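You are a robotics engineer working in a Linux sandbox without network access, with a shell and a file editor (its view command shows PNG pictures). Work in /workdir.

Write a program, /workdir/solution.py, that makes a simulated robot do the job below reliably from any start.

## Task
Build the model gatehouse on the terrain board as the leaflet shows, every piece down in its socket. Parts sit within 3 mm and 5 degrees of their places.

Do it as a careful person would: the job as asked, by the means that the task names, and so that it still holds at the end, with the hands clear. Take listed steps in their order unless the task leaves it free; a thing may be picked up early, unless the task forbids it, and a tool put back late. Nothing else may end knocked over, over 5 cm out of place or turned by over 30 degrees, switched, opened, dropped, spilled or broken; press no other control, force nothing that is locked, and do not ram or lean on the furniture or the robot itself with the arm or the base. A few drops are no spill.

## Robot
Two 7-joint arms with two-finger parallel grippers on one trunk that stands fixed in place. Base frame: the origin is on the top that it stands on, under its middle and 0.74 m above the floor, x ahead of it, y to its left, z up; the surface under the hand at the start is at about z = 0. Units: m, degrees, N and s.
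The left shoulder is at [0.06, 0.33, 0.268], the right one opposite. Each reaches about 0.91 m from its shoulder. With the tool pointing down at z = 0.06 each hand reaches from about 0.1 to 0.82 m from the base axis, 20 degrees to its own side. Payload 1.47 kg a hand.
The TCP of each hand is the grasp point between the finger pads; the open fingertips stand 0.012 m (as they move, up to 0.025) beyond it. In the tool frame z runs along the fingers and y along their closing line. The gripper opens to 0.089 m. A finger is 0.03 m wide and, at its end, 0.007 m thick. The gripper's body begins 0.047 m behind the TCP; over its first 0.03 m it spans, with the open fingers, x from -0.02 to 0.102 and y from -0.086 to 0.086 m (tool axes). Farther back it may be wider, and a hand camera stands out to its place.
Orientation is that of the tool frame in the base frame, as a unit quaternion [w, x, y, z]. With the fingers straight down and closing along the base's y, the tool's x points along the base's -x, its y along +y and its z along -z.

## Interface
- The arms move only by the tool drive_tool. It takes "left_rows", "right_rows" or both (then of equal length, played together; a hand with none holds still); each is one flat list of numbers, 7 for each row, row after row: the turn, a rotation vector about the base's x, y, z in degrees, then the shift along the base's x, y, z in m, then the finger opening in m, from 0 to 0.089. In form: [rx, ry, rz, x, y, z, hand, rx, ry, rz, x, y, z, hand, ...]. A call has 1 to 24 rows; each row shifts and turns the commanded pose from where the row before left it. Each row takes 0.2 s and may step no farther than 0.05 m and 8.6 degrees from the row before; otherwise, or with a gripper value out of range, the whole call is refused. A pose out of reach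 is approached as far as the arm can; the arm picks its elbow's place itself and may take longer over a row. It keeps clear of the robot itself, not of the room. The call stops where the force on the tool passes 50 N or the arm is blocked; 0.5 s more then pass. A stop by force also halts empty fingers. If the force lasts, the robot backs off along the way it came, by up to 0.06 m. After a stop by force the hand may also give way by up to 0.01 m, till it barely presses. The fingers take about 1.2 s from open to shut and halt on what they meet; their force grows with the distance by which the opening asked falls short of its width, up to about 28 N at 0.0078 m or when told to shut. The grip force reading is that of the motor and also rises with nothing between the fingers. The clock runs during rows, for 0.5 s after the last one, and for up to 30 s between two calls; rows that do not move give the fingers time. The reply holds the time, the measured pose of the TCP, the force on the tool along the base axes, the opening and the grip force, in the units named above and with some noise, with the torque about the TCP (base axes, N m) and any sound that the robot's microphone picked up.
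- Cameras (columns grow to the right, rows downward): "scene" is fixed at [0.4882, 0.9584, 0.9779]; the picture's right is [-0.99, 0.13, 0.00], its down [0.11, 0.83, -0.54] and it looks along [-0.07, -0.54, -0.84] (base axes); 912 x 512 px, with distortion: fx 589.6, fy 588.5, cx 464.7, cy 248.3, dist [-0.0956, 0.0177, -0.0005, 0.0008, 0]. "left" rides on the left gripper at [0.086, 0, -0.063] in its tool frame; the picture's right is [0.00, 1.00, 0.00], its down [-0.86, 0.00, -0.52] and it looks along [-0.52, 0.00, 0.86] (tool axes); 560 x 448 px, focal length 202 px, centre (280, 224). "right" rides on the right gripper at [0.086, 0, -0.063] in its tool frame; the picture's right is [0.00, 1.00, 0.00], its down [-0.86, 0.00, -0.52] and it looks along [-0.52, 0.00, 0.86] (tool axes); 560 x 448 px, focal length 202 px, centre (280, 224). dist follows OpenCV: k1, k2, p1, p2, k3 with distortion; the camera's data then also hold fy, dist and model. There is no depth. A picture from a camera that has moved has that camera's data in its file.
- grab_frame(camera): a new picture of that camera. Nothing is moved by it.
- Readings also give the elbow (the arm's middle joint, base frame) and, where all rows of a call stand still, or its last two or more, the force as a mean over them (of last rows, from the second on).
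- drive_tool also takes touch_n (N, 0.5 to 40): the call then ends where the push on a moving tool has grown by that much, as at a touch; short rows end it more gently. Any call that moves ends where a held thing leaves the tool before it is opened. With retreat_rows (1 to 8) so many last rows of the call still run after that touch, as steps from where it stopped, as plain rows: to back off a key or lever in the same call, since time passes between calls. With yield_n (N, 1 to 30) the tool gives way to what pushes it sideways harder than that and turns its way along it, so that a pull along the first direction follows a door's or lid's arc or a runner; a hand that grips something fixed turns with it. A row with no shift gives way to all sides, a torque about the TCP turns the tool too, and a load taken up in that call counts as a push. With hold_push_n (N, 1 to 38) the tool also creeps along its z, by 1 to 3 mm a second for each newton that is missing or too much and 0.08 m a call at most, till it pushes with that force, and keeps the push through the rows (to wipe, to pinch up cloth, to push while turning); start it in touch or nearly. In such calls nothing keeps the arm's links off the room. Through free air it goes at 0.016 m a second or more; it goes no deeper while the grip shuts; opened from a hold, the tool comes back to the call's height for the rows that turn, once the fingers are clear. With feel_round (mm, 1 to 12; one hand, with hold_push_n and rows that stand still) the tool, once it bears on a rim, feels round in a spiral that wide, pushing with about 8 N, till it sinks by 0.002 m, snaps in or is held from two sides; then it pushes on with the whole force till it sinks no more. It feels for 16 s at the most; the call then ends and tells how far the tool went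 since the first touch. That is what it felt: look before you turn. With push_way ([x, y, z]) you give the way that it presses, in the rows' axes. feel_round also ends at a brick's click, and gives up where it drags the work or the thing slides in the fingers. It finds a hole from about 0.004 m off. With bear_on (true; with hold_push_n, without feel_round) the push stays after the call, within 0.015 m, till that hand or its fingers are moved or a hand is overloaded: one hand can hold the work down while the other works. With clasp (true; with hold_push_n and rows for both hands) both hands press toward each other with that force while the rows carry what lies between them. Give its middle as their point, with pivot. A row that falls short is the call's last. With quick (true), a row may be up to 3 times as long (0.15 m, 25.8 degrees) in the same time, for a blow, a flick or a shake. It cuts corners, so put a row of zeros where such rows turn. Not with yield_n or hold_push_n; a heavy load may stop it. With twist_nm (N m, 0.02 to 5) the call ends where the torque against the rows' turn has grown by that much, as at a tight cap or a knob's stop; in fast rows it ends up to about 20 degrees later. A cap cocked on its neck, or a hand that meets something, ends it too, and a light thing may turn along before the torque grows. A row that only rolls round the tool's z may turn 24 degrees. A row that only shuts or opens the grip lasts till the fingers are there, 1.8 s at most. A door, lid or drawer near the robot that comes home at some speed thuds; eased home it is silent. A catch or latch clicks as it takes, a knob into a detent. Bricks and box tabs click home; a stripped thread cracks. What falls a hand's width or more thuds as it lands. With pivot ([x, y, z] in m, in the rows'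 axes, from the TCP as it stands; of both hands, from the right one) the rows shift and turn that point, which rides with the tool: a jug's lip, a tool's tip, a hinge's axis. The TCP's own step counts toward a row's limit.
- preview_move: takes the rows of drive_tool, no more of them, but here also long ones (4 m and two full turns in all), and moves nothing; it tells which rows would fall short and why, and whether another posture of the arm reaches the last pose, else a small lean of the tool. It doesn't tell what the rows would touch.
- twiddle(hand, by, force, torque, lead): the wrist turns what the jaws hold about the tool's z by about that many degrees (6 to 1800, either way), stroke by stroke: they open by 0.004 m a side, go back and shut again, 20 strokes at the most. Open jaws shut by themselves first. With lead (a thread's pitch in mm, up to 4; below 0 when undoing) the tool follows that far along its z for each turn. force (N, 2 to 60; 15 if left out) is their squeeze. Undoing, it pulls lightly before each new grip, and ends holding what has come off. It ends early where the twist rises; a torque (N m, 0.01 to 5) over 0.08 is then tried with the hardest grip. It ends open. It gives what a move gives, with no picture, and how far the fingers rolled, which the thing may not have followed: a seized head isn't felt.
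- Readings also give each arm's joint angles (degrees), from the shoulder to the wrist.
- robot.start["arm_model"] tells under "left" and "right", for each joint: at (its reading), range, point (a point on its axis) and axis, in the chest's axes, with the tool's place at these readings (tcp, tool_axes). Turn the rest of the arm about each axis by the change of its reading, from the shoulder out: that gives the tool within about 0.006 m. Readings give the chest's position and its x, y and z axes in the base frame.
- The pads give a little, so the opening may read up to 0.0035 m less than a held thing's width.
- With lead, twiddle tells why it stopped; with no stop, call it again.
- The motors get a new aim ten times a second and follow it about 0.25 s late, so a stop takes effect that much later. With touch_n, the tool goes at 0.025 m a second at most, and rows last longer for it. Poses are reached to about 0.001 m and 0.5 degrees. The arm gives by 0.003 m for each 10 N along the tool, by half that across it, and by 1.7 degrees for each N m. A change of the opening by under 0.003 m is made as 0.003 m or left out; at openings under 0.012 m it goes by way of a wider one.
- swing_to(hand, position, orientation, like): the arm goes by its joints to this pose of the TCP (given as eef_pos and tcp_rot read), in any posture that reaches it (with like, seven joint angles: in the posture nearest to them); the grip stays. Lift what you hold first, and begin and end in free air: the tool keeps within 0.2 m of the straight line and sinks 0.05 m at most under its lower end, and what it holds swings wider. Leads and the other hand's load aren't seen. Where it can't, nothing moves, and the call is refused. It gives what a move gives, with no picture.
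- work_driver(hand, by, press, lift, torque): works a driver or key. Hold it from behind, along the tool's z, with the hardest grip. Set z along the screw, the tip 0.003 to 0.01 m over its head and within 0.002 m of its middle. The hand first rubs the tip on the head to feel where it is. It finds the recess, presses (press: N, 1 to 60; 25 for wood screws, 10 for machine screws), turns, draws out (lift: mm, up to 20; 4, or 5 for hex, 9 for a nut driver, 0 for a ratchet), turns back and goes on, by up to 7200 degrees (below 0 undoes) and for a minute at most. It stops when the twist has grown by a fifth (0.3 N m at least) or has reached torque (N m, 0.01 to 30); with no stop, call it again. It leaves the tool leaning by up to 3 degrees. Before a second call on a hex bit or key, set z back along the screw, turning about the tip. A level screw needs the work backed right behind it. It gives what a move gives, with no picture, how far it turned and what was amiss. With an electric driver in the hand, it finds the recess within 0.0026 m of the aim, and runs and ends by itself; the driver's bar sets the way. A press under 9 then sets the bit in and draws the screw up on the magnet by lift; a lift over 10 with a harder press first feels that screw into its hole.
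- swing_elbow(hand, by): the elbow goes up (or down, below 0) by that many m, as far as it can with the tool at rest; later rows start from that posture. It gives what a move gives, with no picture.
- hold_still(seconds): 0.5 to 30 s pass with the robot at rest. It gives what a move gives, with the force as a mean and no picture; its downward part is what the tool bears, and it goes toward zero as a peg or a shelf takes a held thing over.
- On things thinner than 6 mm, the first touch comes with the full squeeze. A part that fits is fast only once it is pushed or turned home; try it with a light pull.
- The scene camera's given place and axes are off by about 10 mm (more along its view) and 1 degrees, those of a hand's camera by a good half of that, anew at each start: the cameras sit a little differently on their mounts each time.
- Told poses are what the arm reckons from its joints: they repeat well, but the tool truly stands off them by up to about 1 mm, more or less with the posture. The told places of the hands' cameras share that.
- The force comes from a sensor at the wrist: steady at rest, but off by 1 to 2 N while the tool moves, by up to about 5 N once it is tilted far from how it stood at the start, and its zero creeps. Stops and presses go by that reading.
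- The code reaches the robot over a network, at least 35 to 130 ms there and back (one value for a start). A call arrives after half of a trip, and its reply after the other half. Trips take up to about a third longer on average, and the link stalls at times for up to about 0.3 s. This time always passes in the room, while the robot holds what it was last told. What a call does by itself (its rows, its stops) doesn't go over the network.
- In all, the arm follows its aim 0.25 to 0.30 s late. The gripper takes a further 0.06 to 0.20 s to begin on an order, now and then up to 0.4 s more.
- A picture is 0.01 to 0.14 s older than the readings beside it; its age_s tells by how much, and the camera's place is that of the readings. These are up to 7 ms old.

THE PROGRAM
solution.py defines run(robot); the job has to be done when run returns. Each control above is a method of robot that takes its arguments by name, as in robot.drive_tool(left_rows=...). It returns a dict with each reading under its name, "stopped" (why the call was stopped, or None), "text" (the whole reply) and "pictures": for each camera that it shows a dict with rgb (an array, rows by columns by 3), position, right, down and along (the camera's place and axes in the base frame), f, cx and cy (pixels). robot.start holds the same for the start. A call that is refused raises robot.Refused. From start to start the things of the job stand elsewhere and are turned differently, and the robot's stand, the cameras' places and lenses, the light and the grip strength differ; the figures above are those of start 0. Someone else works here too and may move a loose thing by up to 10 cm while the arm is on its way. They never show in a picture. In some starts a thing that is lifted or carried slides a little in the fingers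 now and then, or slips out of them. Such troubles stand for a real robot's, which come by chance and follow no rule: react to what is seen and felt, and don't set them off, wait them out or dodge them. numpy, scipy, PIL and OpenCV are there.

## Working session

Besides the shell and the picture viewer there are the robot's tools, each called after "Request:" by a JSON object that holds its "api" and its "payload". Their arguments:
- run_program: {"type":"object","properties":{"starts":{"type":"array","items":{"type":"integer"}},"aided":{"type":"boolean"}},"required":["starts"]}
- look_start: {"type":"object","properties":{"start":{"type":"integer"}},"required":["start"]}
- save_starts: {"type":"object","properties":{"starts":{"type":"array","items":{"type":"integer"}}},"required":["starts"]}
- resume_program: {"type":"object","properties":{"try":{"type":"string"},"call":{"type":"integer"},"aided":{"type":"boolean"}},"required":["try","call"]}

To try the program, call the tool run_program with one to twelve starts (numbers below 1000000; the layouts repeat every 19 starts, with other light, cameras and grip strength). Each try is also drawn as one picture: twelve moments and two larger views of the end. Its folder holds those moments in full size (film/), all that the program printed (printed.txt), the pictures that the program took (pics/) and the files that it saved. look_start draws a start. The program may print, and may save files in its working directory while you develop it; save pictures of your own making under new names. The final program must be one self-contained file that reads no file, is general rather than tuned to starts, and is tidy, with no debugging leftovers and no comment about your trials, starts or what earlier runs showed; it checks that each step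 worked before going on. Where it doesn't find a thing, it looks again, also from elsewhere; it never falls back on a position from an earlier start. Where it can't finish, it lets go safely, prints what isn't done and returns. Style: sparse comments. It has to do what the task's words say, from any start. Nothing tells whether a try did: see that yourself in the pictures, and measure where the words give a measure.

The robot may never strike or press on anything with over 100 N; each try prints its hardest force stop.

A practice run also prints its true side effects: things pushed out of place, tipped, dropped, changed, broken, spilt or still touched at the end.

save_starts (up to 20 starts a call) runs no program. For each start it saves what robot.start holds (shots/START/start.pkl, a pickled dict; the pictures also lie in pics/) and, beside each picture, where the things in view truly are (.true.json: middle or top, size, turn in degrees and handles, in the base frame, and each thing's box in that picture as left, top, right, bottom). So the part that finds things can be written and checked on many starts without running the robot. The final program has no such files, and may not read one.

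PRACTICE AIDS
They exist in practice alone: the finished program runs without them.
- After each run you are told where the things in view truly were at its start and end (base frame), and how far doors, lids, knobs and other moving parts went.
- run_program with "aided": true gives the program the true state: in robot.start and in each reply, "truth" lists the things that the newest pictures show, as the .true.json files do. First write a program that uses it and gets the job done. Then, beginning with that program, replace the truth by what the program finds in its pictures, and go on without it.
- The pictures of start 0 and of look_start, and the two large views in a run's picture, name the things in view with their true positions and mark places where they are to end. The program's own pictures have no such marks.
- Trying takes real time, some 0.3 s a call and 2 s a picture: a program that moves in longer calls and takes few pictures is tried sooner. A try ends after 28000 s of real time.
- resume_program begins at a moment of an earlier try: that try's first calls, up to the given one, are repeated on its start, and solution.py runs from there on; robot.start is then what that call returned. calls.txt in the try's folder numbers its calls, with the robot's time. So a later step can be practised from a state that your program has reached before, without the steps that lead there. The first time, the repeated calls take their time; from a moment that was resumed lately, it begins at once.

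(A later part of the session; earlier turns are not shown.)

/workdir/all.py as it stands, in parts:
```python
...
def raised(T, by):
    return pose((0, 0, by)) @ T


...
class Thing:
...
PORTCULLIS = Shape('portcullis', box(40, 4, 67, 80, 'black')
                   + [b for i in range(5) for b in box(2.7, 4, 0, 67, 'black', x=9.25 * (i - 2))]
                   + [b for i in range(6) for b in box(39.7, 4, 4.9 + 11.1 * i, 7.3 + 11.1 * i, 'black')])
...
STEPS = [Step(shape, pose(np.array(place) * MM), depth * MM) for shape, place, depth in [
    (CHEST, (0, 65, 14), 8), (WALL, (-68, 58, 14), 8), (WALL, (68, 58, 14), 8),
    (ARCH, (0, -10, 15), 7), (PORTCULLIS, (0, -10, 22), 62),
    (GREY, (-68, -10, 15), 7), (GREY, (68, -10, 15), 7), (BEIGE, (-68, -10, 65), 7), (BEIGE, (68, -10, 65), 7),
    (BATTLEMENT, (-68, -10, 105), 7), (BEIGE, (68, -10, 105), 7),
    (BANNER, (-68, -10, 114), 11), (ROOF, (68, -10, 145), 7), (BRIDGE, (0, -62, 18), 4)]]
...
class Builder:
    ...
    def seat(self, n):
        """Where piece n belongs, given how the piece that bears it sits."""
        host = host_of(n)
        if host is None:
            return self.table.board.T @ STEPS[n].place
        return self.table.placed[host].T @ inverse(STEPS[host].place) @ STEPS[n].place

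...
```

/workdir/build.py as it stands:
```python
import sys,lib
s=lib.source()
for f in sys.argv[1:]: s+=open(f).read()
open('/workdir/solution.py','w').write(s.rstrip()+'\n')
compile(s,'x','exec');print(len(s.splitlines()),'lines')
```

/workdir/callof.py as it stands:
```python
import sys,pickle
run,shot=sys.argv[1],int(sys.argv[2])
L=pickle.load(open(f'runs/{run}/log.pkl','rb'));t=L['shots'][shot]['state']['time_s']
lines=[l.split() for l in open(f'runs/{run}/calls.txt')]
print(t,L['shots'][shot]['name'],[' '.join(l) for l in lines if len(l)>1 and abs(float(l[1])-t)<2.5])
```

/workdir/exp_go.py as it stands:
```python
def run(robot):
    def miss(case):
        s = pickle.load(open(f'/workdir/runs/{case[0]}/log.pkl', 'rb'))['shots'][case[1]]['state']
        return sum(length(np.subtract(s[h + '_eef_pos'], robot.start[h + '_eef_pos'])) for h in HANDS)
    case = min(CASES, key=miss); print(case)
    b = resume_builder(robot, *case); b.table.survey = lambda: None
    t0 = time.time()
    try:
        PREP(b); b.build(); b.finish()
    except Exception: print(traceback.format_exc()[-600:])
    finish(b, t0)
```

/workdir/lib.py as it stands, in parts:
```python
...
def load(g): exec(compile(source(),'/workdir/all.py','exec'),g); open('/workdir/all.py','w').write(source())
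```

```bash
cd /workdir && grep -v -e "model moved" -e "drive.*[0-9] $" runs/031_start35/notes.txt | awk '/picture/{p=$2;next}{print (p?"#" p:"") $0;p=""}' | cut -c1-150 | head -70
```

```text
#3  seated 4 False views 2 merit 0.27
  INSLOT False
#7  study portcullis [0.337, 0.16, 0.113] -> 0.53 [0.345, 0.158, 0.084] cpu 22
#10  study portcullis [0.341, 0.182, 0.102] -> 0.51 [0.368, 0.162, 0.071] cpu 57
  NOTFOUND portcullis 0.14
#12  seated 0 True views 2 merit 0.34
  seated 1 True views 2 merit 0.79
  seated 2 True views 2 merit 0.74
  seated 3 False views 2 merit 0.10
#13  seated 3 False views 3 merit 0.12
#14  seated 3 False views 4 merit 0.16
#15  seated 3 False views 5 merit 0.14
#16  seated 3 False views 6 merit 0.14
#17  seated 3 False views 7 merit 0.15
  seated 3 False views 7 merit 0.15
  done inspect
#21  study gate arch [0.336, 0.165, 0.033] -> 0.36 [0.339, 0.166, 0.033] cpu 88
#24  study gate arch [0.375, 0.163, 0.056] -> 0.37 [0.395, 0.145, 0.061] cpu 104
#27  study gate arch [0.437, 0.365, 0.011] -> 0.83 [0.437, 0.364, 0.011] cpu 125
  FOUND gate arch [0.437, 0.364, 0.011] up [0.0, -1.0, 0.0]
#31  study portcullis [0.346, 0.182, 0.024] -> 0.43 [0.347, 0.183, 0.024] cpu 144
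#34  study portcullis [0.305, 0.134, 0.024] -> 0.39 [0.314, 0.154, 0.024] cpu 157
#37  study portcullis [0.285, 0.139, 0.024] -> 0.00 None cpu 189
#40  study portcullis [0.355, 0.195, 0.024] -> 0.42 [0.349, 0.183, 0.024] cpu 203
#44  study portcullis [0.286, 0.139, 0.024] -> 0.44 [0.286, 0.139, 0.024] cpu 243
  NOTFOUND portcullis 0.25
STEP 3 gate arch t=1157 left cost 5.3 at [0.44, 0.36, 0.01] grasp [-0.0, -15.7, 61.7] z [0.0, 0.97, -0.26] final True
#45  sees gate arch True [-0.5, 0.2, 0.0] -0.4 0.73
#46  sees gate arch True [0.4, 0.7, 0.0] 0.1 0.74
#47  held kept [-0.0, 0.5, 0.1] [-0.0, 0.1, 0.0] ev [0.76, 0.79] true-fit [-1.3, -0.7, -0.5] zspan 1.0
#48  held kept [-0.5, 0.6, 0.1] [-0.0, 0.2, -0.0] ev [0.83, 0.65] true-fit [-0.6, -0.8, -0.3] zspan 1.0
  drive [-0.0, -0.5, -13.9] miss [0.4, 0.6, 10.5] [0.0, 0.0, 0.3] F [0.7, 0.7, 0.8] w 78.0 TOUCH
#49  held kept [0.1, 0.7, -0.0] [0.0, -0.1, -0.0] ev [0.84, 0.59] true-fit [-1.6, -1.3, 0.4] zspan 1.0
  RIM lower 1.3
#50  held kept [0.1, 0.7, -0.0] [0.0, 0.0, -0.0] ev [0.83, 0.62] true-fit [-0.5, -0.9, -1.0] zspan 1.0
  drive [0.9, 0.0, -14.4] miss [0.3, -0.4, 10.0] [-0.2, -0.2, -0.3] F [1.0, 0.8, 0.2] w 78.0 TOUCH
#51  held kept [0.6, 0.7, -0.1] [-0.0, 0.1, 0.0] ev [0.82, 0.6] true-fit [-0.6, -0.7, -0.6] zspan 0.0
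  FEEL [0.2, 0.8, 0.7] stopped in row 1 (left hand): it sank and bears again, or is held from two sides; the commanded pose is now the measured one
#52  held kept [0.4, 0.5, -0.1] [0.0, -0.1, -0.0] ev [0.8, 0.55] true-fit [-1.0, -0.8, -0.5] zspan 1.0
  RIM lower 0.0
#53  held kept [0.4, 0.7, -0.1] [-0.0, -0.0, -0.0] ev [0.81, 0.62] true-fit [-0.7, -0.8, -0.5] zspan 1.0
  drive [0.6, -2.0, -13.9] miss [0.0, 0.1, 7.8] [0.6, 0.2, -0.1] F [0.4, 0.2, 0.9] w 78.0 TOUCH
#54  held kept [0.5, 1.0, -0.1] [0.0, 0.0, -0.0] ev [0.81, 0.59] true-fit [-1.2, -1.1, -1.2] zspan -0.0
  FEEL [0.5, 0.9, 0.4] stopped in row 1 (left hand): it sank and bears again, or is held from two sides; the commanded pose is now the measured one
#55  held kept [0.4, 0.8, -0.1] [-0.0, 0.1, -0.0] ev [0.84, 0.57] true-fit [-0.3, -0.5, -0.7] zspan 0.0
#56  seated 3 True views 1 merit 0.76
#58  seated 4 False views 2 merit 0.30
  INSLOT False
#62  study portcullis [0.331, 0.169, 0.126] -> 0.51 [0.341, 0.162, 0.101] cpu 269
#79  no look at [0.84, -0.06, 0.0]
  no look at [0.84, -0.06, 0.0]
  no look at [0.84, -0.06, 0.0]
  no look at [0.84, -0.06, 0.0]
  no look at [0.84, -0.06, 0.0]
  study portcullis [0.845, -0.062, 0.002] -> 0.00 None cpu 323
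#88  no look at [0.66, -0.2, 0.0]
#91  no look at [0.75, -0.11, 0.0]
  no look at [0.58, -0.27, 0.0]
#92  no look at [-0.09, -0.4, 0.0]
#97  no look at [0.81, -0.05, 0.0]
  no look at [0.84, -0.06, 0.0]
  no look at [0.84, -0.06, 0.0]
  no look at [0.84, -0.06, 0.0]
  no look at [0.84, -0.06, 0.0]
  no look at [0.84, -0.06, 0.0]
  study portcullis [0.845, -0.062, 0.002] -> 0.00 None cpu 352
  FOUND portcullis [0.341, 0.162, 0.101] up [-0.9, 0.44, -0.01]
STEP 4 portcullis t=1675 left cost 6.9 at [0.34, 0.16, 0.1] grasp [-11.6, 0.0, 87.8] z [0.97, -0.0, -0.26] final True
#98  sees portcullis False [0.0, 0.0, 0.0] 0.0 0.28
! take Trouble the portcullis is not where it was
```

```bash
cd /workdir && grep -v -e "model moved" -e "drive.*[0-9] $" -e "no look" runs/031_start35/notes.txt | awk '/picture/{p=$2;next}{print (p?"#" p:"") $0;p=""}' | cut -c1-150 | sed -n 58,100p; python3 - <<'E'
import pickle
L=pickle.load(open('runs/031_start35/log.pkl','rb'));last=None
for k,s in enumerate(L['shots']):
    for t in s['truth'] or []:
        if t['name']=='portcullis' and t['centre']!=last: print(k,t['centre'],t['foot_top_z']);last=t['centre']
print([k for k,s in enumerate(L['shots']) if any(t['name']=='portcullis' for t in s['truth'] or [])])
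E
```

```text
#104  study portcullis [0.329, 0.161, 0.075] -> 0.51 [0.339, 0.16, 0.07] cpu 378
  NOTFOUND portcullis 0.14
#106  seated 0 False views 2 merit 0.12
  seated 1 True views 2 merit 0.79
  seated 2 True views 2 merit 0.73
  seated 3 True views 2 merit 0.76
#107  seated 0 False views 3 merit 0.11
#108  seated 0 False views 4 merit 0.14
#109  seated 0 False views 5 merit 0.15
#110  seated 0 False views 6 merit 0.19
#111  seated 0 False views 7 merit 0.17
  seated 0 False views 7 merit 0.17
  done inspect
#115  study chest [0.395, 0.106, 0.039] -> 0.27 [0.373, 0.11, 0.033] cpu 407
#116  NOTFOUND chest 0.14
#118  seated 4 False views 2 merit 0.32
  INSLOT False
#122  study portcullis [0.336, 0.167, 0.098] -> 0.58 [0.355, 0.169, 0.075] cpu 434
#125  study portcullis [0.364, 0.145, 0.024] -> 0.72 [0.356, 0.139, 0.037] cpu 448
  FOUND portcullis [0.356, 0.139, 0.037] up [-0.02, 0.93, 0.37]
#130  study chest [0.384, 0.101, 0.036] -> 0.37 [0.377, 0.113, 0.033] cpu 464
#133  study chest [0.357, 0.1, 0.033] -> 0.40 [0.374, 0.107, 0.033] cpu 480
  NOTFOUND chest 0.25
STEP 0 chest t=1967 right cost 9.3 at [0.36, 0.14, 0.04] grasp [0.0, 23.0, 45.5] z [-0.0, -1.0, -0.0] final False
#134  sees portcullis True [0.4, -1.1, 0.0] 0.2 0.81
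#135  sees portcullis True [-0.0, -0.2, 0.0] 0.1 0.72
#136  held kept [0.0, -0.1, 0.1] [0.1, -0.3, -0.1] ev [0.86, 0.75] true-fit [0.2, 0.2, -1.1] zspan -75.0
#137  held kept [0.0, -0.1, -0.3] [0.2, -0.3, -0.2] ev [0.87, 0.76] true-fit [-0.5, -0.2, -0.5] zspan -76.0
  drive [-0.4, 0.2, -33.5] miss [0.2, 0.0, 7.9] [-0.1, -0.2, -0.1] F [0.1, 0.4, 0.2] w 40.0 TOUCH
#138  sees portcullis True [0.8, 0.2, 0.0] -0.2 0.73
  done set_down
#142  study chest [0.374, 0.12, 0.027] -> 0.66 [0.374, 0.12, 0.026] cpu 505
  FOUND chest [0.374, 0.12, 0.026] up [0.01, 0.03, 1.0]
STEP 4 portcullis t=2050 right cost 11.7 at [0.27, -0.1, 0.0] grasp [0.0, 24.3, 49.5] z [-0.0, -1.0, 0.0] final False
#143  sees portcullis True [-1.0, 0.3, 0.0] -0.0 0.82
#144  sees portcullis True [0.1, -0.4, 0.0] -0.0 0.85
  drive [0.0, 0.0, -10.0] miss [0.1, 0.3, 4.8] [0.0, 0.0, 0.0] F [-0.1, 0.6, 0.1] w 58.0 TOUCH
#145  held kept [-0.0, 0.2, 0.2] [0.0, 0.1, 0.0] ev [0.85, 0.85] true-fit [-0.6, -0.7, 0.0] zspan -76.0
#146  held kept [-0.0, 0.1, 0.0] [0.0, 0.0, 0.1] ev [0.84, 0.88] true-fit [-1.1, -0.7, -0.5] zspan -75.0
  drive [-0.4, -0.1, -33.2] miss [0.2, 0.2, 8.6] [-0.0, -0.1, -0.0] F [0.2, 0.5, 0.2] w 40.0 TOUCH
#147  sees portcullis True [-0.1, 0.2, 0.0] 0.1 0.74
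  done set_down
STEP 4 portcullis t=2112 left cost 7.4 at [0.21, 0.14, 0.02] grasp [0.0, 11.7, 89.6] z [-0.0, -0.87, -0.5] final True
0 [0.348, 0.149, 0.035] [0.022, 0.049]
52 [0.352, 0.143, 0.037] [0.021, 0.052]
55 [0.356, 0.139, 0.038] [0.021, 0.054]
136 [0.27, -0.1, 0.113] [0.11, 0.115]
137 [0.27, -0.1, 0.028] [0.026, 0.03]
138 [0.27, -0.1, 0.002] [0.0, 0.004]
145 [0.207, 0.138, 0.116] [0.114, 0.118]
146 [0.207, 0.138, 0.049] [0.046, 0.051]
147 [0.207, 0.138, 0.024] [0.022, 0.026]
150 [0.322, 0.173, 0.151] [0.111, 0.192]
151 [0.322, 0.173, 0.129] [0.089, 0.169]
152 [0.321, 0.174, 0.062] [0.022, 0.102]
[0, 1, 2, 3, 4, 5, 6, 7, 8, 9, 10, 11, 12, 13, 14, 15, 16, 17, 18, 19, 20, 21, 22, 23, 24, 25, 26, 27, 28, 29, 30, 31, 32, 33, 34, 35, 36, 37, 38, 39, 40, 41, 42, 43, 44, 45, 46, 47, 48, 49, 50, 51, 52, 53, 54, 55, 56, 57, 58, 59, 60, 61, 62, 63, 64, 65, 66, 67, 68, 69, 70, 71, 72, 73, 74, 75, 76, 77, 78, 79, 80, 81, 82, 83, 84, 85, 86, 87, 88, 89, 90, 91, 92, 93, 94, 95, 96, 97, 98, 99, 100, 101, 102, 103, 104, 105, 106, 107, 108, 109, 110, 111, 112, 113, 114, 115, 116, 117, 118, 119, 120, 121, 122, 123, 124, 125, 126, 127, 128, 129, 130, 131, 132, 133, 134, 135, 136, 137, 138, 139, 140, 141, 142, 143, 144, 145, 146, 147, 148, 149, 150, 151, 152, 153, 154, 155, 156, 157, 158, 159, 160, 161, 162]
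```

```bash
cd /workdir && export OMP_NUM_THREADS=1 && grep -n -B2 "seated 4" runs/019_start4/notes.txt | head -5; K=$(grep -B2 -m1 "seated 4" runs/019_start4/notes.txt | grep picture | awk '{print $2}'); echo $K; python3 callof.py 019_start4 $K; cp exp_cfg.py exp_cfg_drop.py; cat > exp_cfg.py <<E

CASES=[('019_start4',$K)]
def PREP(b):
    b.table.placed.pop(4);b.table.lost.append(Thing(PORTCULLIS,raised(b.seat(4),.09)));b.checked=False
    del STEPS[5:]
E
python3 build.py tail_dbg.py exp_head.py exp_cfg.py exp_go.py
```

```text
167-  picture 67 left
168-  model moved [0.2, -0.2, 0.0] 0.0 rest [0.0, -0.0, 0.5] [-0.0, -0.1, -0.0] ev 0.91
169:  seated 4 True views 1 merit 0.67
--
192-  seated 2 True views 2 merit 0.76
67
473.6 left ['268 471.2 s drive_tool', '269 472.5 s drive_tool', '270 473.6 s hold_still', '271 473.7 s grab_frame']
2151 lines
```

Request:
{"api": "resume_program", "payload": {"try": "019_start4", "call": 271, "aided": true}}

```text
start 4: the program ran to its end; ended at 497 s after 16 calls; force stops 0; side effects: none; picture: runs/032_start4/film.png
truly, at the start (base frame, m): grey tower storey middle [0.513, 0.578, 0.029], turned -2.0 degrees; grey tower storey middle [0.529, 0.035, 0.029], turned -26.0 degrees; beige tower storey middle [0.374, 0.537, 0.024], turned 67.0 degrees; beige tower storey middle [0.13, 0.073, 0.024], turned -125.0 degrees; beige tower storey middle [0.362, 0.033, 0.024], turned -2.0 degrees; battlement middle [0.14, 0.453, 0.015], turned -80.0 degrees; yellow banner middle [0.493, 0.494, 0.039], turned 31.0 degrees; red roof middle [0.577, -0.062, 0.029], turned 3.0 degrees; gate arch middle [0.475, 0.41, 0.035], turned -42.0 degrees; portcullis middle [0.284, 0.559, 0.044], turned -90.0 degrees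; curtain wall middle [0.286, 0.452, 0.027], turned 71.0 degrees; curtain wall middle [0.485, 0.253, 0.027], turned 9.0 degrees; wooden bridge middle [0.427, -0.231, 0.009], turned -107.0 degrees; treasure chest middle [0.485, -0.07, 0.014], turned 9.0 degrees; slotted block middle [0.285, 0.559, 0.012], turned -90.0 degrees; gatehouse leaflet middle [0.679, 0.256, 0.133], turned -89.0 degrees
truly, at the end (base frame, m): grey tower storey middle [0.513, 0.578, 0.029], turned -2.0 degrees; grey tower storey middle [0.529, 0.035, 0.029], turned -26.0 degrees; beige tower storey middle [0.374, 0.537, 0.024], turned 67.0 degrees; beige tower storey middle [0.13, 0.073, 0.024], turned -125.0 degrees; beige tower storey middle [0.362, 0.033, 0.024], turned -2.0 degrees; battlement middle [0.14, 0.453, 0.015], turned -80.0 degrees; yellow banner middle [0.493, 0.494, 0.039], turned 31.0 degrees; red roof middle [0.577, -0.062, 0.029], turned 3.0 degrees; gate arch middle [0.306, 0.249, 0.05], turned -90.0 degrees; portcullis middle [0.306, 0.249, 0.062], turned -90.0 degrees; curtain wall middle [0.372, 0.181, 0.041], turned 90.0 degrees; curtain wall middle [0.373, 0.316, 0.041], turned 90.0 degrees; wooden bridge middle [0.427, -0.231, 0.009], turned -107.0 degrees; treasure chest middle [0.38, 0.249, 0.028], turned -90.0 degrees
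('019_start4', 67)
rim hits 0 feels 0 slides 0 placed 5 views 6 calls 12 time 496.9 real 19 cpu 3 MB 207
```

```bash
cd /workdir && export OMP_NUM_THREADS=1 && python3 build.py tail_dbg.py && cp -r src src_bak_0200
```

```text
2118 lines
```

Request:
{"api": "run_program", "payload": {"starts": [54,56,38,45,49,48], "aided": true}}

```text
start 54: the program ran to its end; ended at 824 s after 495 calls; force stops 0; side effects: none; picture: runs/033_start54/film.png
truly, at the start (base frame, m): grey tower storey middle [0.444, 0.478, 0.029], turned -2.0 degrees; grey tower storey middle [0.564, 0.101, 0.029], turned 30.0 degrees; beige tower storey middle [0.569, 0.318, 0.024], turned 53.0 degrees; beige tower storey middle [0.487, 0.042, 0.024], turned -79.0 degrees; beige tower storey middle [0.179, 0.0, 0.024], turned 35.0 degrees; battlement middle [0.635, 0.238, 0.015], turned -23.0 degrees; yellow banner middle [0.498, 0.423, 0.039], turned 27.0 degrees; red roof middle [0.007, 0.164, 0.029], turned 121.0 degrees; gate arch middle [0.459, 0.336, 0.035], turned 39.0 degrees; portcullis middle [0.367, 0.403, 0.044], turned -162.0 degrees; curtain wall middle [0.518, 0.284, 0.027], turned 52.0 degrees; curtain wall middle [0.362, -0.023, 0.027], turned 105.0 degrees; wooden bridge middle [0.113, -0.074, 0.009], turned -17.0 degrees; treasure chest middle [0.115, 0.084, 0.014], turned 139.0 degrees; gatehouse leaflet middle [0.627, -0.065, 0.133], turned -137.0 degrees; terrain board middle [0.329, 0.166, 0.011], turned -135.0 degrees
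truly, at the end (base frame, m): grey tower storey middle [0.371, 0.22, 0.044], turned 45.0 degrees; grey tower storey middle [0.274, 0.124, 0.044], turned 45.0 degrees; beige tower storey middle [0.274, 0.124, 0.129], turned -45.0 degrees; beige tower storey middle [0.372, 0.22, 0.089], turned -135.0 degrees; beige tower storey middle [0.274, 0.124, 0.089], turned -45.0 degrees; battlement middle [0.371, 0.22, 0.12], turned -135.0 degrees; yellow banner middle [0.371, 0.22, 0.153], turned 46.0 degrees; red roof middle [0.274, 0.125, 0.174], turned 135.0 degrees; gate arch middle [0.322, 0.172, 0.05], turned -135.0 degrees; portcullis middle [0.323, 0.172, 0.062], turned 45.0 degrees; curtain wall middle [0.322, 0.076, 0.041], turned 45.0 degrees; curtain wall middle [0.418, 0.172, 0.041], turned -136.0 degrees; wooden bridge middle [0.286, 0.209, 0.027], turned -135.0 degrees; treasure chest middle [0.375, 0.119, 0.028], turned -135.0 degrees; gatehouse leaflet middle [0.627, -0.065, 0.133], turned -137.0 degrees; masking tape middle [0.304, -0.445, 0.013], turned -120.0 degrees
All pieces are in their sockets.
rim hits 0 feels 2 slides 1 placed 14 views 122 calls 375 time 823.9 real 836 cpu 123 MB 403

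start 56: the program ran to its end; ended at 1041 s after 586 calls; force stops 0; side effects: none; picture: runs/033_start56/film.png
truly, at the start (base frame, m): grey tower storey middle [0.149, 0.137, 0.029], turned -174.0 degrees; grey tower storey middle [0.482, -0.14, 0.029], turned 33.0 degrees; beige tower storey middle [0.466, 0.146, 0.024], turned -36.0 degrees; beige tower storey middle [0.375, -0.246, 0.024], turned -80.0 degrees; beige tower storey middle [0.363, -0.354, 0.024], turned -83.0 degrees; battlement middle [0.502, -0.037, 0.015], turned -164.0 degrees; yellow banner middle [0.17, 0.243, 0.039], turned 128.0 degrees; red roof middle [0.476, -0.42, 0.029], turned -158.0 degrees; gate arch middle [0.368, 0.178, 0.035], turned -56.0 degrees; portcullis middle [0.391, 0.279, 0.044], turned -63.0 degrees; curtain wall middle [0.367, 0.366, 0.027], turned 127.0 degrees; curtain wall middle [0.283, -0.455, 0.027], turned -94.0 degrees; wooden bridge middle [0.258, -0.337, 0.009], turned 22.0 degrees; slotted block middle [0.391, 0.28, 0.012], turned -63.0 degrees; terrain board middle [0.315, -0.05, 0.011], turned -90.0 degrees; gatehouse leaflet middle [0.687, -0.123, 0.133], turned -88.0 degrees
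truly, at the end (base frame, m): grey tower storey middle [0.306, -0.118, 0.044], turned -90.0 degrees; grey tower storey middle [0.305, 0.018, 0.044], turned 90.0 degrees; beige tower storey middle [0.305, 0.018, 0.089], turned -90.0 degrees; beige tower storey middle [0.306, -0.119, 0.089], turned -90.0 degrees; beige tower storey middle [0.305, -0.118, 0.129], turned 0.0 degrees; battlement middle [0.305, 0.017, 0.12], turned 90.0 degrees; yellow banner middle [0.306, 0.017, 0.153], turned 91.0 degrees; red roof middle [0.305, -0.118, 0.174], turned -90.0 degrees; gate arch middle [0.305, -0.051, 0.05], turned 90.0 degrees; portcullis middle [0.305, -0.051, 0.062], turned 90.0 degrees; curtain wall middle [0.373, -0.118, 0.041], turned 90.0 degrees; curtain wall middle [0.373, 0.018, 0.041], turned -90.0 degrees; wooden bridge middle [0.252, -0.05, 0.027], turned -90.0 degrees; treasure chest middle [0.38, -0.051, 0.028], turned 90.0 degrees
Trouble: the curtain wall slipped out of the fingers.
Trouble: the grey storey slipped out of the fingers.
All pieces are in their sockets.
rim hits 0 feels 2 slides 2 placed 14 views 140 calls 448 time 1040.7 real 1030 cpu 179 MB 433

start 38: the program ran to its end; ended at 891 s after 547 calls; force stops 0; side effects: none; picture: runs/033_start38/film.png
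truly, at the start (base frame, m): grey tower storey middle [0.363, 0.5, 0.029], turned 62.0 degrees; grey tower storey middle [0.524, 0.164, 0.029], turned 70.0 degrees; beige tower storey middle [0.504, 0.676, 0.024], turned -56.0 degrees; beige tower storey middle [0.248, 0.186, 0.024], turned 107.0 degrees; beige tower storey middle [0.374, -0.001, 0.024], turned 143.0 degrees; battlement middle [0.654, 0.382, 0.015], turned 35.0 degrees; yellow banner middle [0.69, 0.57, 0.039], turned 20.0 degrees; red roof middle [0.129, 0.146, 0.029], turned 118.0 degrees; gate arch middle [0.617, 0.477, 0.035], turned 6.0 degrees; portcullis middle [0.479, 0.534, 0.044], turned -122.0 degrees; curtain wall middle [0.523, 0.427, 0.027], turned 32.0 degrees; curtain wall middle [0.063, 0.068, 0.027], turned 91.0 degrees; wooden bridge middle [0.587, 0.233, 0.009], turned -36.0 degrees; treasure chest middle [0.467, 0.06, 0.014], turned 154.0 degrees; masking tape middle [0.375, -0.304, 0.013], turned -120.0 degrees; sanding block middle [0.191, -0.346, 0.015], turned -145.0 degrees
truly, at the end (base frame, m): grey tower storey middle [0.345, 0.267, 0.044], turned 45.0 degrees; grey tower storey middle [0.44, 0.363, 0.044], turned 136.0 degrees; beige tower storey middle [0.44, 0.362, 0.089], turned 46.0 degrees; beige tower storey middle [0.344, 0.268, 0.129], turned 135.0 degrees; beige tower storey middle [0.344, 0.268, 0.089], turned 135.0 degrees; battlement middle [0.439, 0.361, 0.12], turned -44.0 degrees; yellow banner middle [0.439, 0.362, 0.153], turned 47.0 degrees; red roof middle [0.344, 0.268, 0.174], turned 135.0 degrees; gate arch middle [0.392, 0.315, 0.05], turned 45.0 degrees; portcullis middle [0.392, 0.315, 0.062], turned 45.0 degrees; curtain wall middle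 [0.488, 0.315, 0.041], turned -135.0 degrees; curtain wall middle [0.393, 0.219, 0.041], turned 45.0 degrees; wooden bridge middle [0.355, 0.351, 0.027], turned 45.0 degrees; treasure chest middle [0.446, 0.262, 0.028], turned -135.0 degrees; masking tape middle [0.375, -0.304, 0.013], turned -120.0 degrees; gatehouse leaflet middle [0.657, 0.038, 0.133], turned -138.0 degrees
Trouble: the beige storey is not where it was.
All pieces are in their sockets.
rim hits 1 feels 1 slides 0 placed 14 views 136 calls 413 time 890.8 real 908 cpu 133 MB 418

start 45: the program ran to its end; ended at 1127 s after 672 calls; force stops 0; side effects: none; picture: runs/033_start45/film.png
truly, at the start (base frame, m): grey tower storey middle [0.165, -0.245, 0.029], turned 37.0 degrees; grey tower storey middle [0.537, -0.186, 0.029], turned 147.0 degrees; beige tower storey middle [0.468, -0.093, 0.024], turned -58.0 degrees; beige tower storey middle [0.611, -0.66, 0.024], turned -90.0 degrees; beige tower storey middle [0.58, -0.506, 0.024], turned 22.0 degrees; battlement middle [0.153, 0.044, 0.015], turned -74.0 degrees; yellow banner middle [0.223, -0.213, 0.039], turned -112.0 degrees; red roof middle [0.638, -0.267, 0.029], turned 50.0 degrees; gate arch middle [0.02, -0.183, 0.035], turned -160.0 degrees; portcullis middle [0.143, -0.129, 0.044], turned -44.0 degrees; curtain wall middle [0.275, -0.125, 0.027], turned -132.0 degrees; curtain wall middle [0.294, -0.554, 0.027], turned 45.0 degrees; wooden bridge middle [0.806, -0.549, 0.009], turned -9.0 degrees; treasure chest middle [0.585, -0.399, 0.014], turned -120.0 degrees; gatehouse leaflet middle [0.622, -0.008, 0.133], turned -45.0 degrees; terrain board middle [0.4, -0.307, 0.011], turned -45.0 degrees
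truly, at the end (base frame, m): grey tower storey middle [0.441, -0.363, 0.044], turned -45.0 degrees; grey tower storey middle [0.344, -0.268, 0.044], turned -45.0 degrees; beige tower storey middle [0.345, -0.268, 0.089], turned -45.0 degrees; beige tower storey middle [0.442, -0.363, 0.129], turned -136.0 degrees; beige tower storey middle [0.441, -0.363, 0.089], turned 44.0 degrees; battlement middle [0.345, -0.268, 0.12], turned -45.0 degrees; yellow banner middle [0.345, -0.268, 0.153], turned -45.0 degrees; red roof middle [0.443, -0.363, 0.174], turned 45.0 degrees; gate arch middle [0.393, -0.315, 0.05], turned -45.0 degrees; portcullis middle [0.393, -0.314, 0.062], turned -45.0 degrees; curtain wall middle [0.392, -0.219, 0.041], turned 135.0 degrees; curtain wall middle [0.489, -0.315, 0.041], turned -45.0 degrees; wooden bridge middle [0.356, -0.353, 0.027], turned 136.0 degrees; treasure chest middle [0.446, -0.262, 0.028], turned 135.0 degrees; gatehouse leaflet middle [0.622, -0.008, 0.133], turned -45.0 degrees
Trouble: there is no clear way.
Trouble: the beige storey is not where it was.
Trouble: the banner slipped out of the fingers.
Trouble: the bridge slipped out of the fingers.
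All pieces are in their sockets.
rim hits 0 feels 2 slides 4 placed 14 views 165 calls 509 time 1127.1 real 1159 cpu 197 MB 426

start 49: the program ran to its end; ended at 913 s after 534 calls; force stops 0; side effects: none; picture: runs/033_start49/film.png
truly, at the start (base frame, m): grey tower storey middle [0.385, 0.135, 0.029], turned 162.0 degrees; grey tower storey middle [0.696, 0.178, 0.029], turned 137.0 degrees; beige tower storey middle [0.176, -0.004, 0.024], turned -44.0 degrees; beige tower storey middle [0.826, 0.17, 0.024], turned -80.0 degrees; beige tower storey middle [0.801, -0.082, 0.024], turned 149.0 degrees; battlement middle [0.269, -0.131, 0.015], turned 95.0 degrees; yellow banner middle [0.103, -0.03, 0.039], turned -93.0 degrees; red roof middle [0.518, 0.16, 0.029], turned 47.0 degrees; gate arch middle [0.024, -0.205, 0.035], turned 177.0 degrees; portcullis middle [0.165, -0.083, 0.044], turned 3.0 degrees; curtain wall middle [0.143, -0.179, 0.027], turned 81.0 degrees; curtain wall middle [0.862, -0.033, 0.027], turned 178.0 degrees; wooden bridge middle [0.626, -0.244, 0.009], turned 30.0 degrees; treasure chest middle [0.698, 0.014, 0.014], turned -59.0 degrees; gatehouse leaflet middle [0.579, 0.335, 0.133], turned -2.0 degrees; terrain board middle [0.5, -0.035, 0.011], turned 0.0 degrees
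truly, at the end (base frame, m): grey tower storey middle [0.432, -0.045, 0.044], turned 0.0 degrees; grey tower storey middle [0.568, -0.045, 0.044], turned 180.0 degrees; beige tower storey middle [0.432, -0.045, 0.089], turned 0.0 degrees; beige tower storey middle [0.567, -0.046, 0.129], turned 180.0 degrees; beige tower storey middle [0.567, -0.045, 0.089], turned 90.0 degrees; battlement middle [0.432, -0.045, 0.12], turned -180.0 degrees; yellow banner middle [0.432, -0.045, 0.153], turned -180.0 degrees; red roof middle [0.567, -0.046, 0.174], turned 89.0 degrees; gate arch middle [0.5, -0.045, 0.05], turned -180.0 degrees; portcullis middle [0.501, -0.044, 0.062], turned 0.0 degrees; curtain wall middle [0.432, 0.023, 0.041], turned -180.0 degrees; curtain wall middle [0.568, 0.023, 0.041], turned 179.0 degrees; wooden bridge middle [0.501, -0.097, 0.027], turned 0.0 degrees; treasure chest middle [0.5, 0.03, 0.028], turned -180.0 degrees; gatehouse leaflet middle [0.579, 0.335, 0.133], turned -2.0 degrees
Trouble: the beige storey is not where it was.
All pieces are in their sockets.
rim hits 0 feels 1 slides 0 placed 14 views 130 calls 406 time 913.2 real 936 cpu 145 MB 407

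start 48: the program ran to its end; ended at 999 s after 553 calls; force stops 0; side effects: none; picture: runs/033_start48/film.png
truly, at the start (base frame, m): grey tower storey middle [0.268, -0.124, 0.029], turned 120.0 degrees; beige tower storey middle [0.443, 0.429, 0.024], turned 176.0 degrees; beige tower storey middle [0.075, -0.101, 0.024], turned 56.0 degrees; beige tower storey middle [-0.027, -0.145, 0.024], turned 34.0 degrees; battlement middle [0.491, 0.204, 0.015], turned -97.0 degrees; yellow banner middle [0.636, 0.272, 0.039], turned 115.0 degrees; red roof middle [-0.013, 0.128, 0.029], turned -42.0 degrees; gate arch middle [0.52, 0.1, 0.035], turned 13.0 degrees; portcullis middle [0.348, 0.277, 0.044], turned -131.0 degrees; curtain wall middle [0.41, 0.241, 0.027], turned -9.0 degrees; curtain wall middle [0.109, -0.021, 0.027], turned 35.0 degrees; wooden bridge middle [0.288, -0.32, 0.009], turned -22.0 degrees; treasure chest middle [0.122, -0.173, 0.014], turned 135.0 degrees; gatehouse leaflet middle [0.507, -0.121, 0.133], turned -136.0 degrees; slotted block middle [0.349, 0.276, 0.012], turned -131.0 degrees; terrain board middle [0.258, 0.095, 0.011], turned -135.0 degrees
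truly, at the end (base frame, m): grey tower storey middle [0.203, 0.054, 0.044], turned -45.0 degrees; grey tower storey middle [0.299, 0.15, 0.044], turned 135.0 degrees; beige tower storey middle [0.3, 0.15, 0.089], turned 135.0 degrees; beige tower storey middle [0.204, 0.054, 0.089], turned 45.0 degrees; beige tower storey middle [0.204, 0.055, 0.129], turned -135.0 degrees; battlement middle [0.3, 0.151, 0.12], turned -44.0 degrees; yellow banner middle [0.3, 0.151, 0.153], turned -133.0 degrees; red roof middle [0.205, 0.055, 0.174], turned 45.0 degrees; gate arch middle [0.251, 0.102, 0.05], turned -135.0 degrees; portcullis middle [0.252, 0.102, 0.062], turned -135.0 degrees; curtain wall middle [0.347, 0.103, 0.041], turned 45.0 degrees; curtain wall middle [0.251, 0.006, 0.041], turned 45.0 degrees; wooden bridge middle [0.214, 0.139, 0.027], turned 45.0 degrees; treasure chest middle [0.305, 0.049, 0.028], turned -135.0 degrees; gatehouse leaflet middle [0.507, -0.121, 0.133], turned -136.0 degrees; masking tape middle [0.233, -0.516, 0.013], turned -120.0 degrees
All pieces are in their sockets.
rim hits 0 feels 0 slides 0 placed 14 views 125 calls 430 time 999.3 real 994 cpu 176 MB 422
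```

```bash
cd /workdir; grep -n -B8 -A8 "no clear way" runs/033_start45/notes.txt | cut -c1-200 | head -60; grep -h "!call" runs/033_*/notes.txt | cut -c1-110; grep -c "no look" runs/033_*/notes.txt
```

```text
101-  picture 48 right
102-  held kept [0.0, -0.3, -0.0] [-0.1, -0.1, -0.0] ev [0.75, 0.9] true-fit [0.5, -0.5, 0.1] zspan 0.0
103-  model moved [-0.1, -0.1, 0.0] -0.0 rest [-0.0, -0.0, 0.3] [-0.0, 0.0, -0.0] ev 0.92
104-  drive [0.0, -0.1, 84.5] miss [-0.3, -0.7, 0.0] [0.4, 0.4, 0.0] F [-0.1, 0.2, -0.3] w 23.9 
105-  picture 49 right
106-  model moved [-0.1, 0.1, 0.0] 0.0 rest [-0.0, -0.0, 0.0] [-0.0, 0.1, -0.0] ev 0.91
107-  seated 2 True views 1 merit 0.82
108-STEP 3 gate arch t=336 left cost 2.3 at [0.02, -0.18, 0.03] grasp [0.0, 0.2, 41.2] z [-0.0, -0.26, -0.97] final True
109:! take Trouble there is no clear way
110-  picture 50 left
111-  model moved [1.0, 0.2, 0.0] -0.1 rest [0.0, 0.0, -0.4] [-0.1, 0.0, 0.0] ev 0.81
112-  picture 51 left
113-  model moved [-0.1, -0.2, 0.0] 0.1 rest [-0.0, -0.0, -0.1] [0.2, -0.1, 0.0] ev 0.84
114-  seated 0 True views 2 merit 0.56
115-  seated 1 True views 2 merit 0.74
116-  seated 2 True views 2 merit 0.71
117-  done inspect
  !call swing_to the banner slipped out of the fingers right from [25.0, -41.0, 12.0, 156.0, -5.0, 73.0, 123.0
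  !call swing_to the bridge slipped out of the fingers right from [-14.0, 42.0, 11.0, 78.0, 10.0, 42.0, -44.0]
  !call drive_tool the curtain wall slipped out of the fingers
  !call drive_tool the grey storey slipped out of the fingers
runs/033_start38/notes.txt:0
runs/033_start45/notes.txt:0
runs/033_start48/notes.txt:1
runs/033_start49/notes.txt:0
runs/033_start54/notes.txt:0
runs/033_start56/notes.txt:0
```

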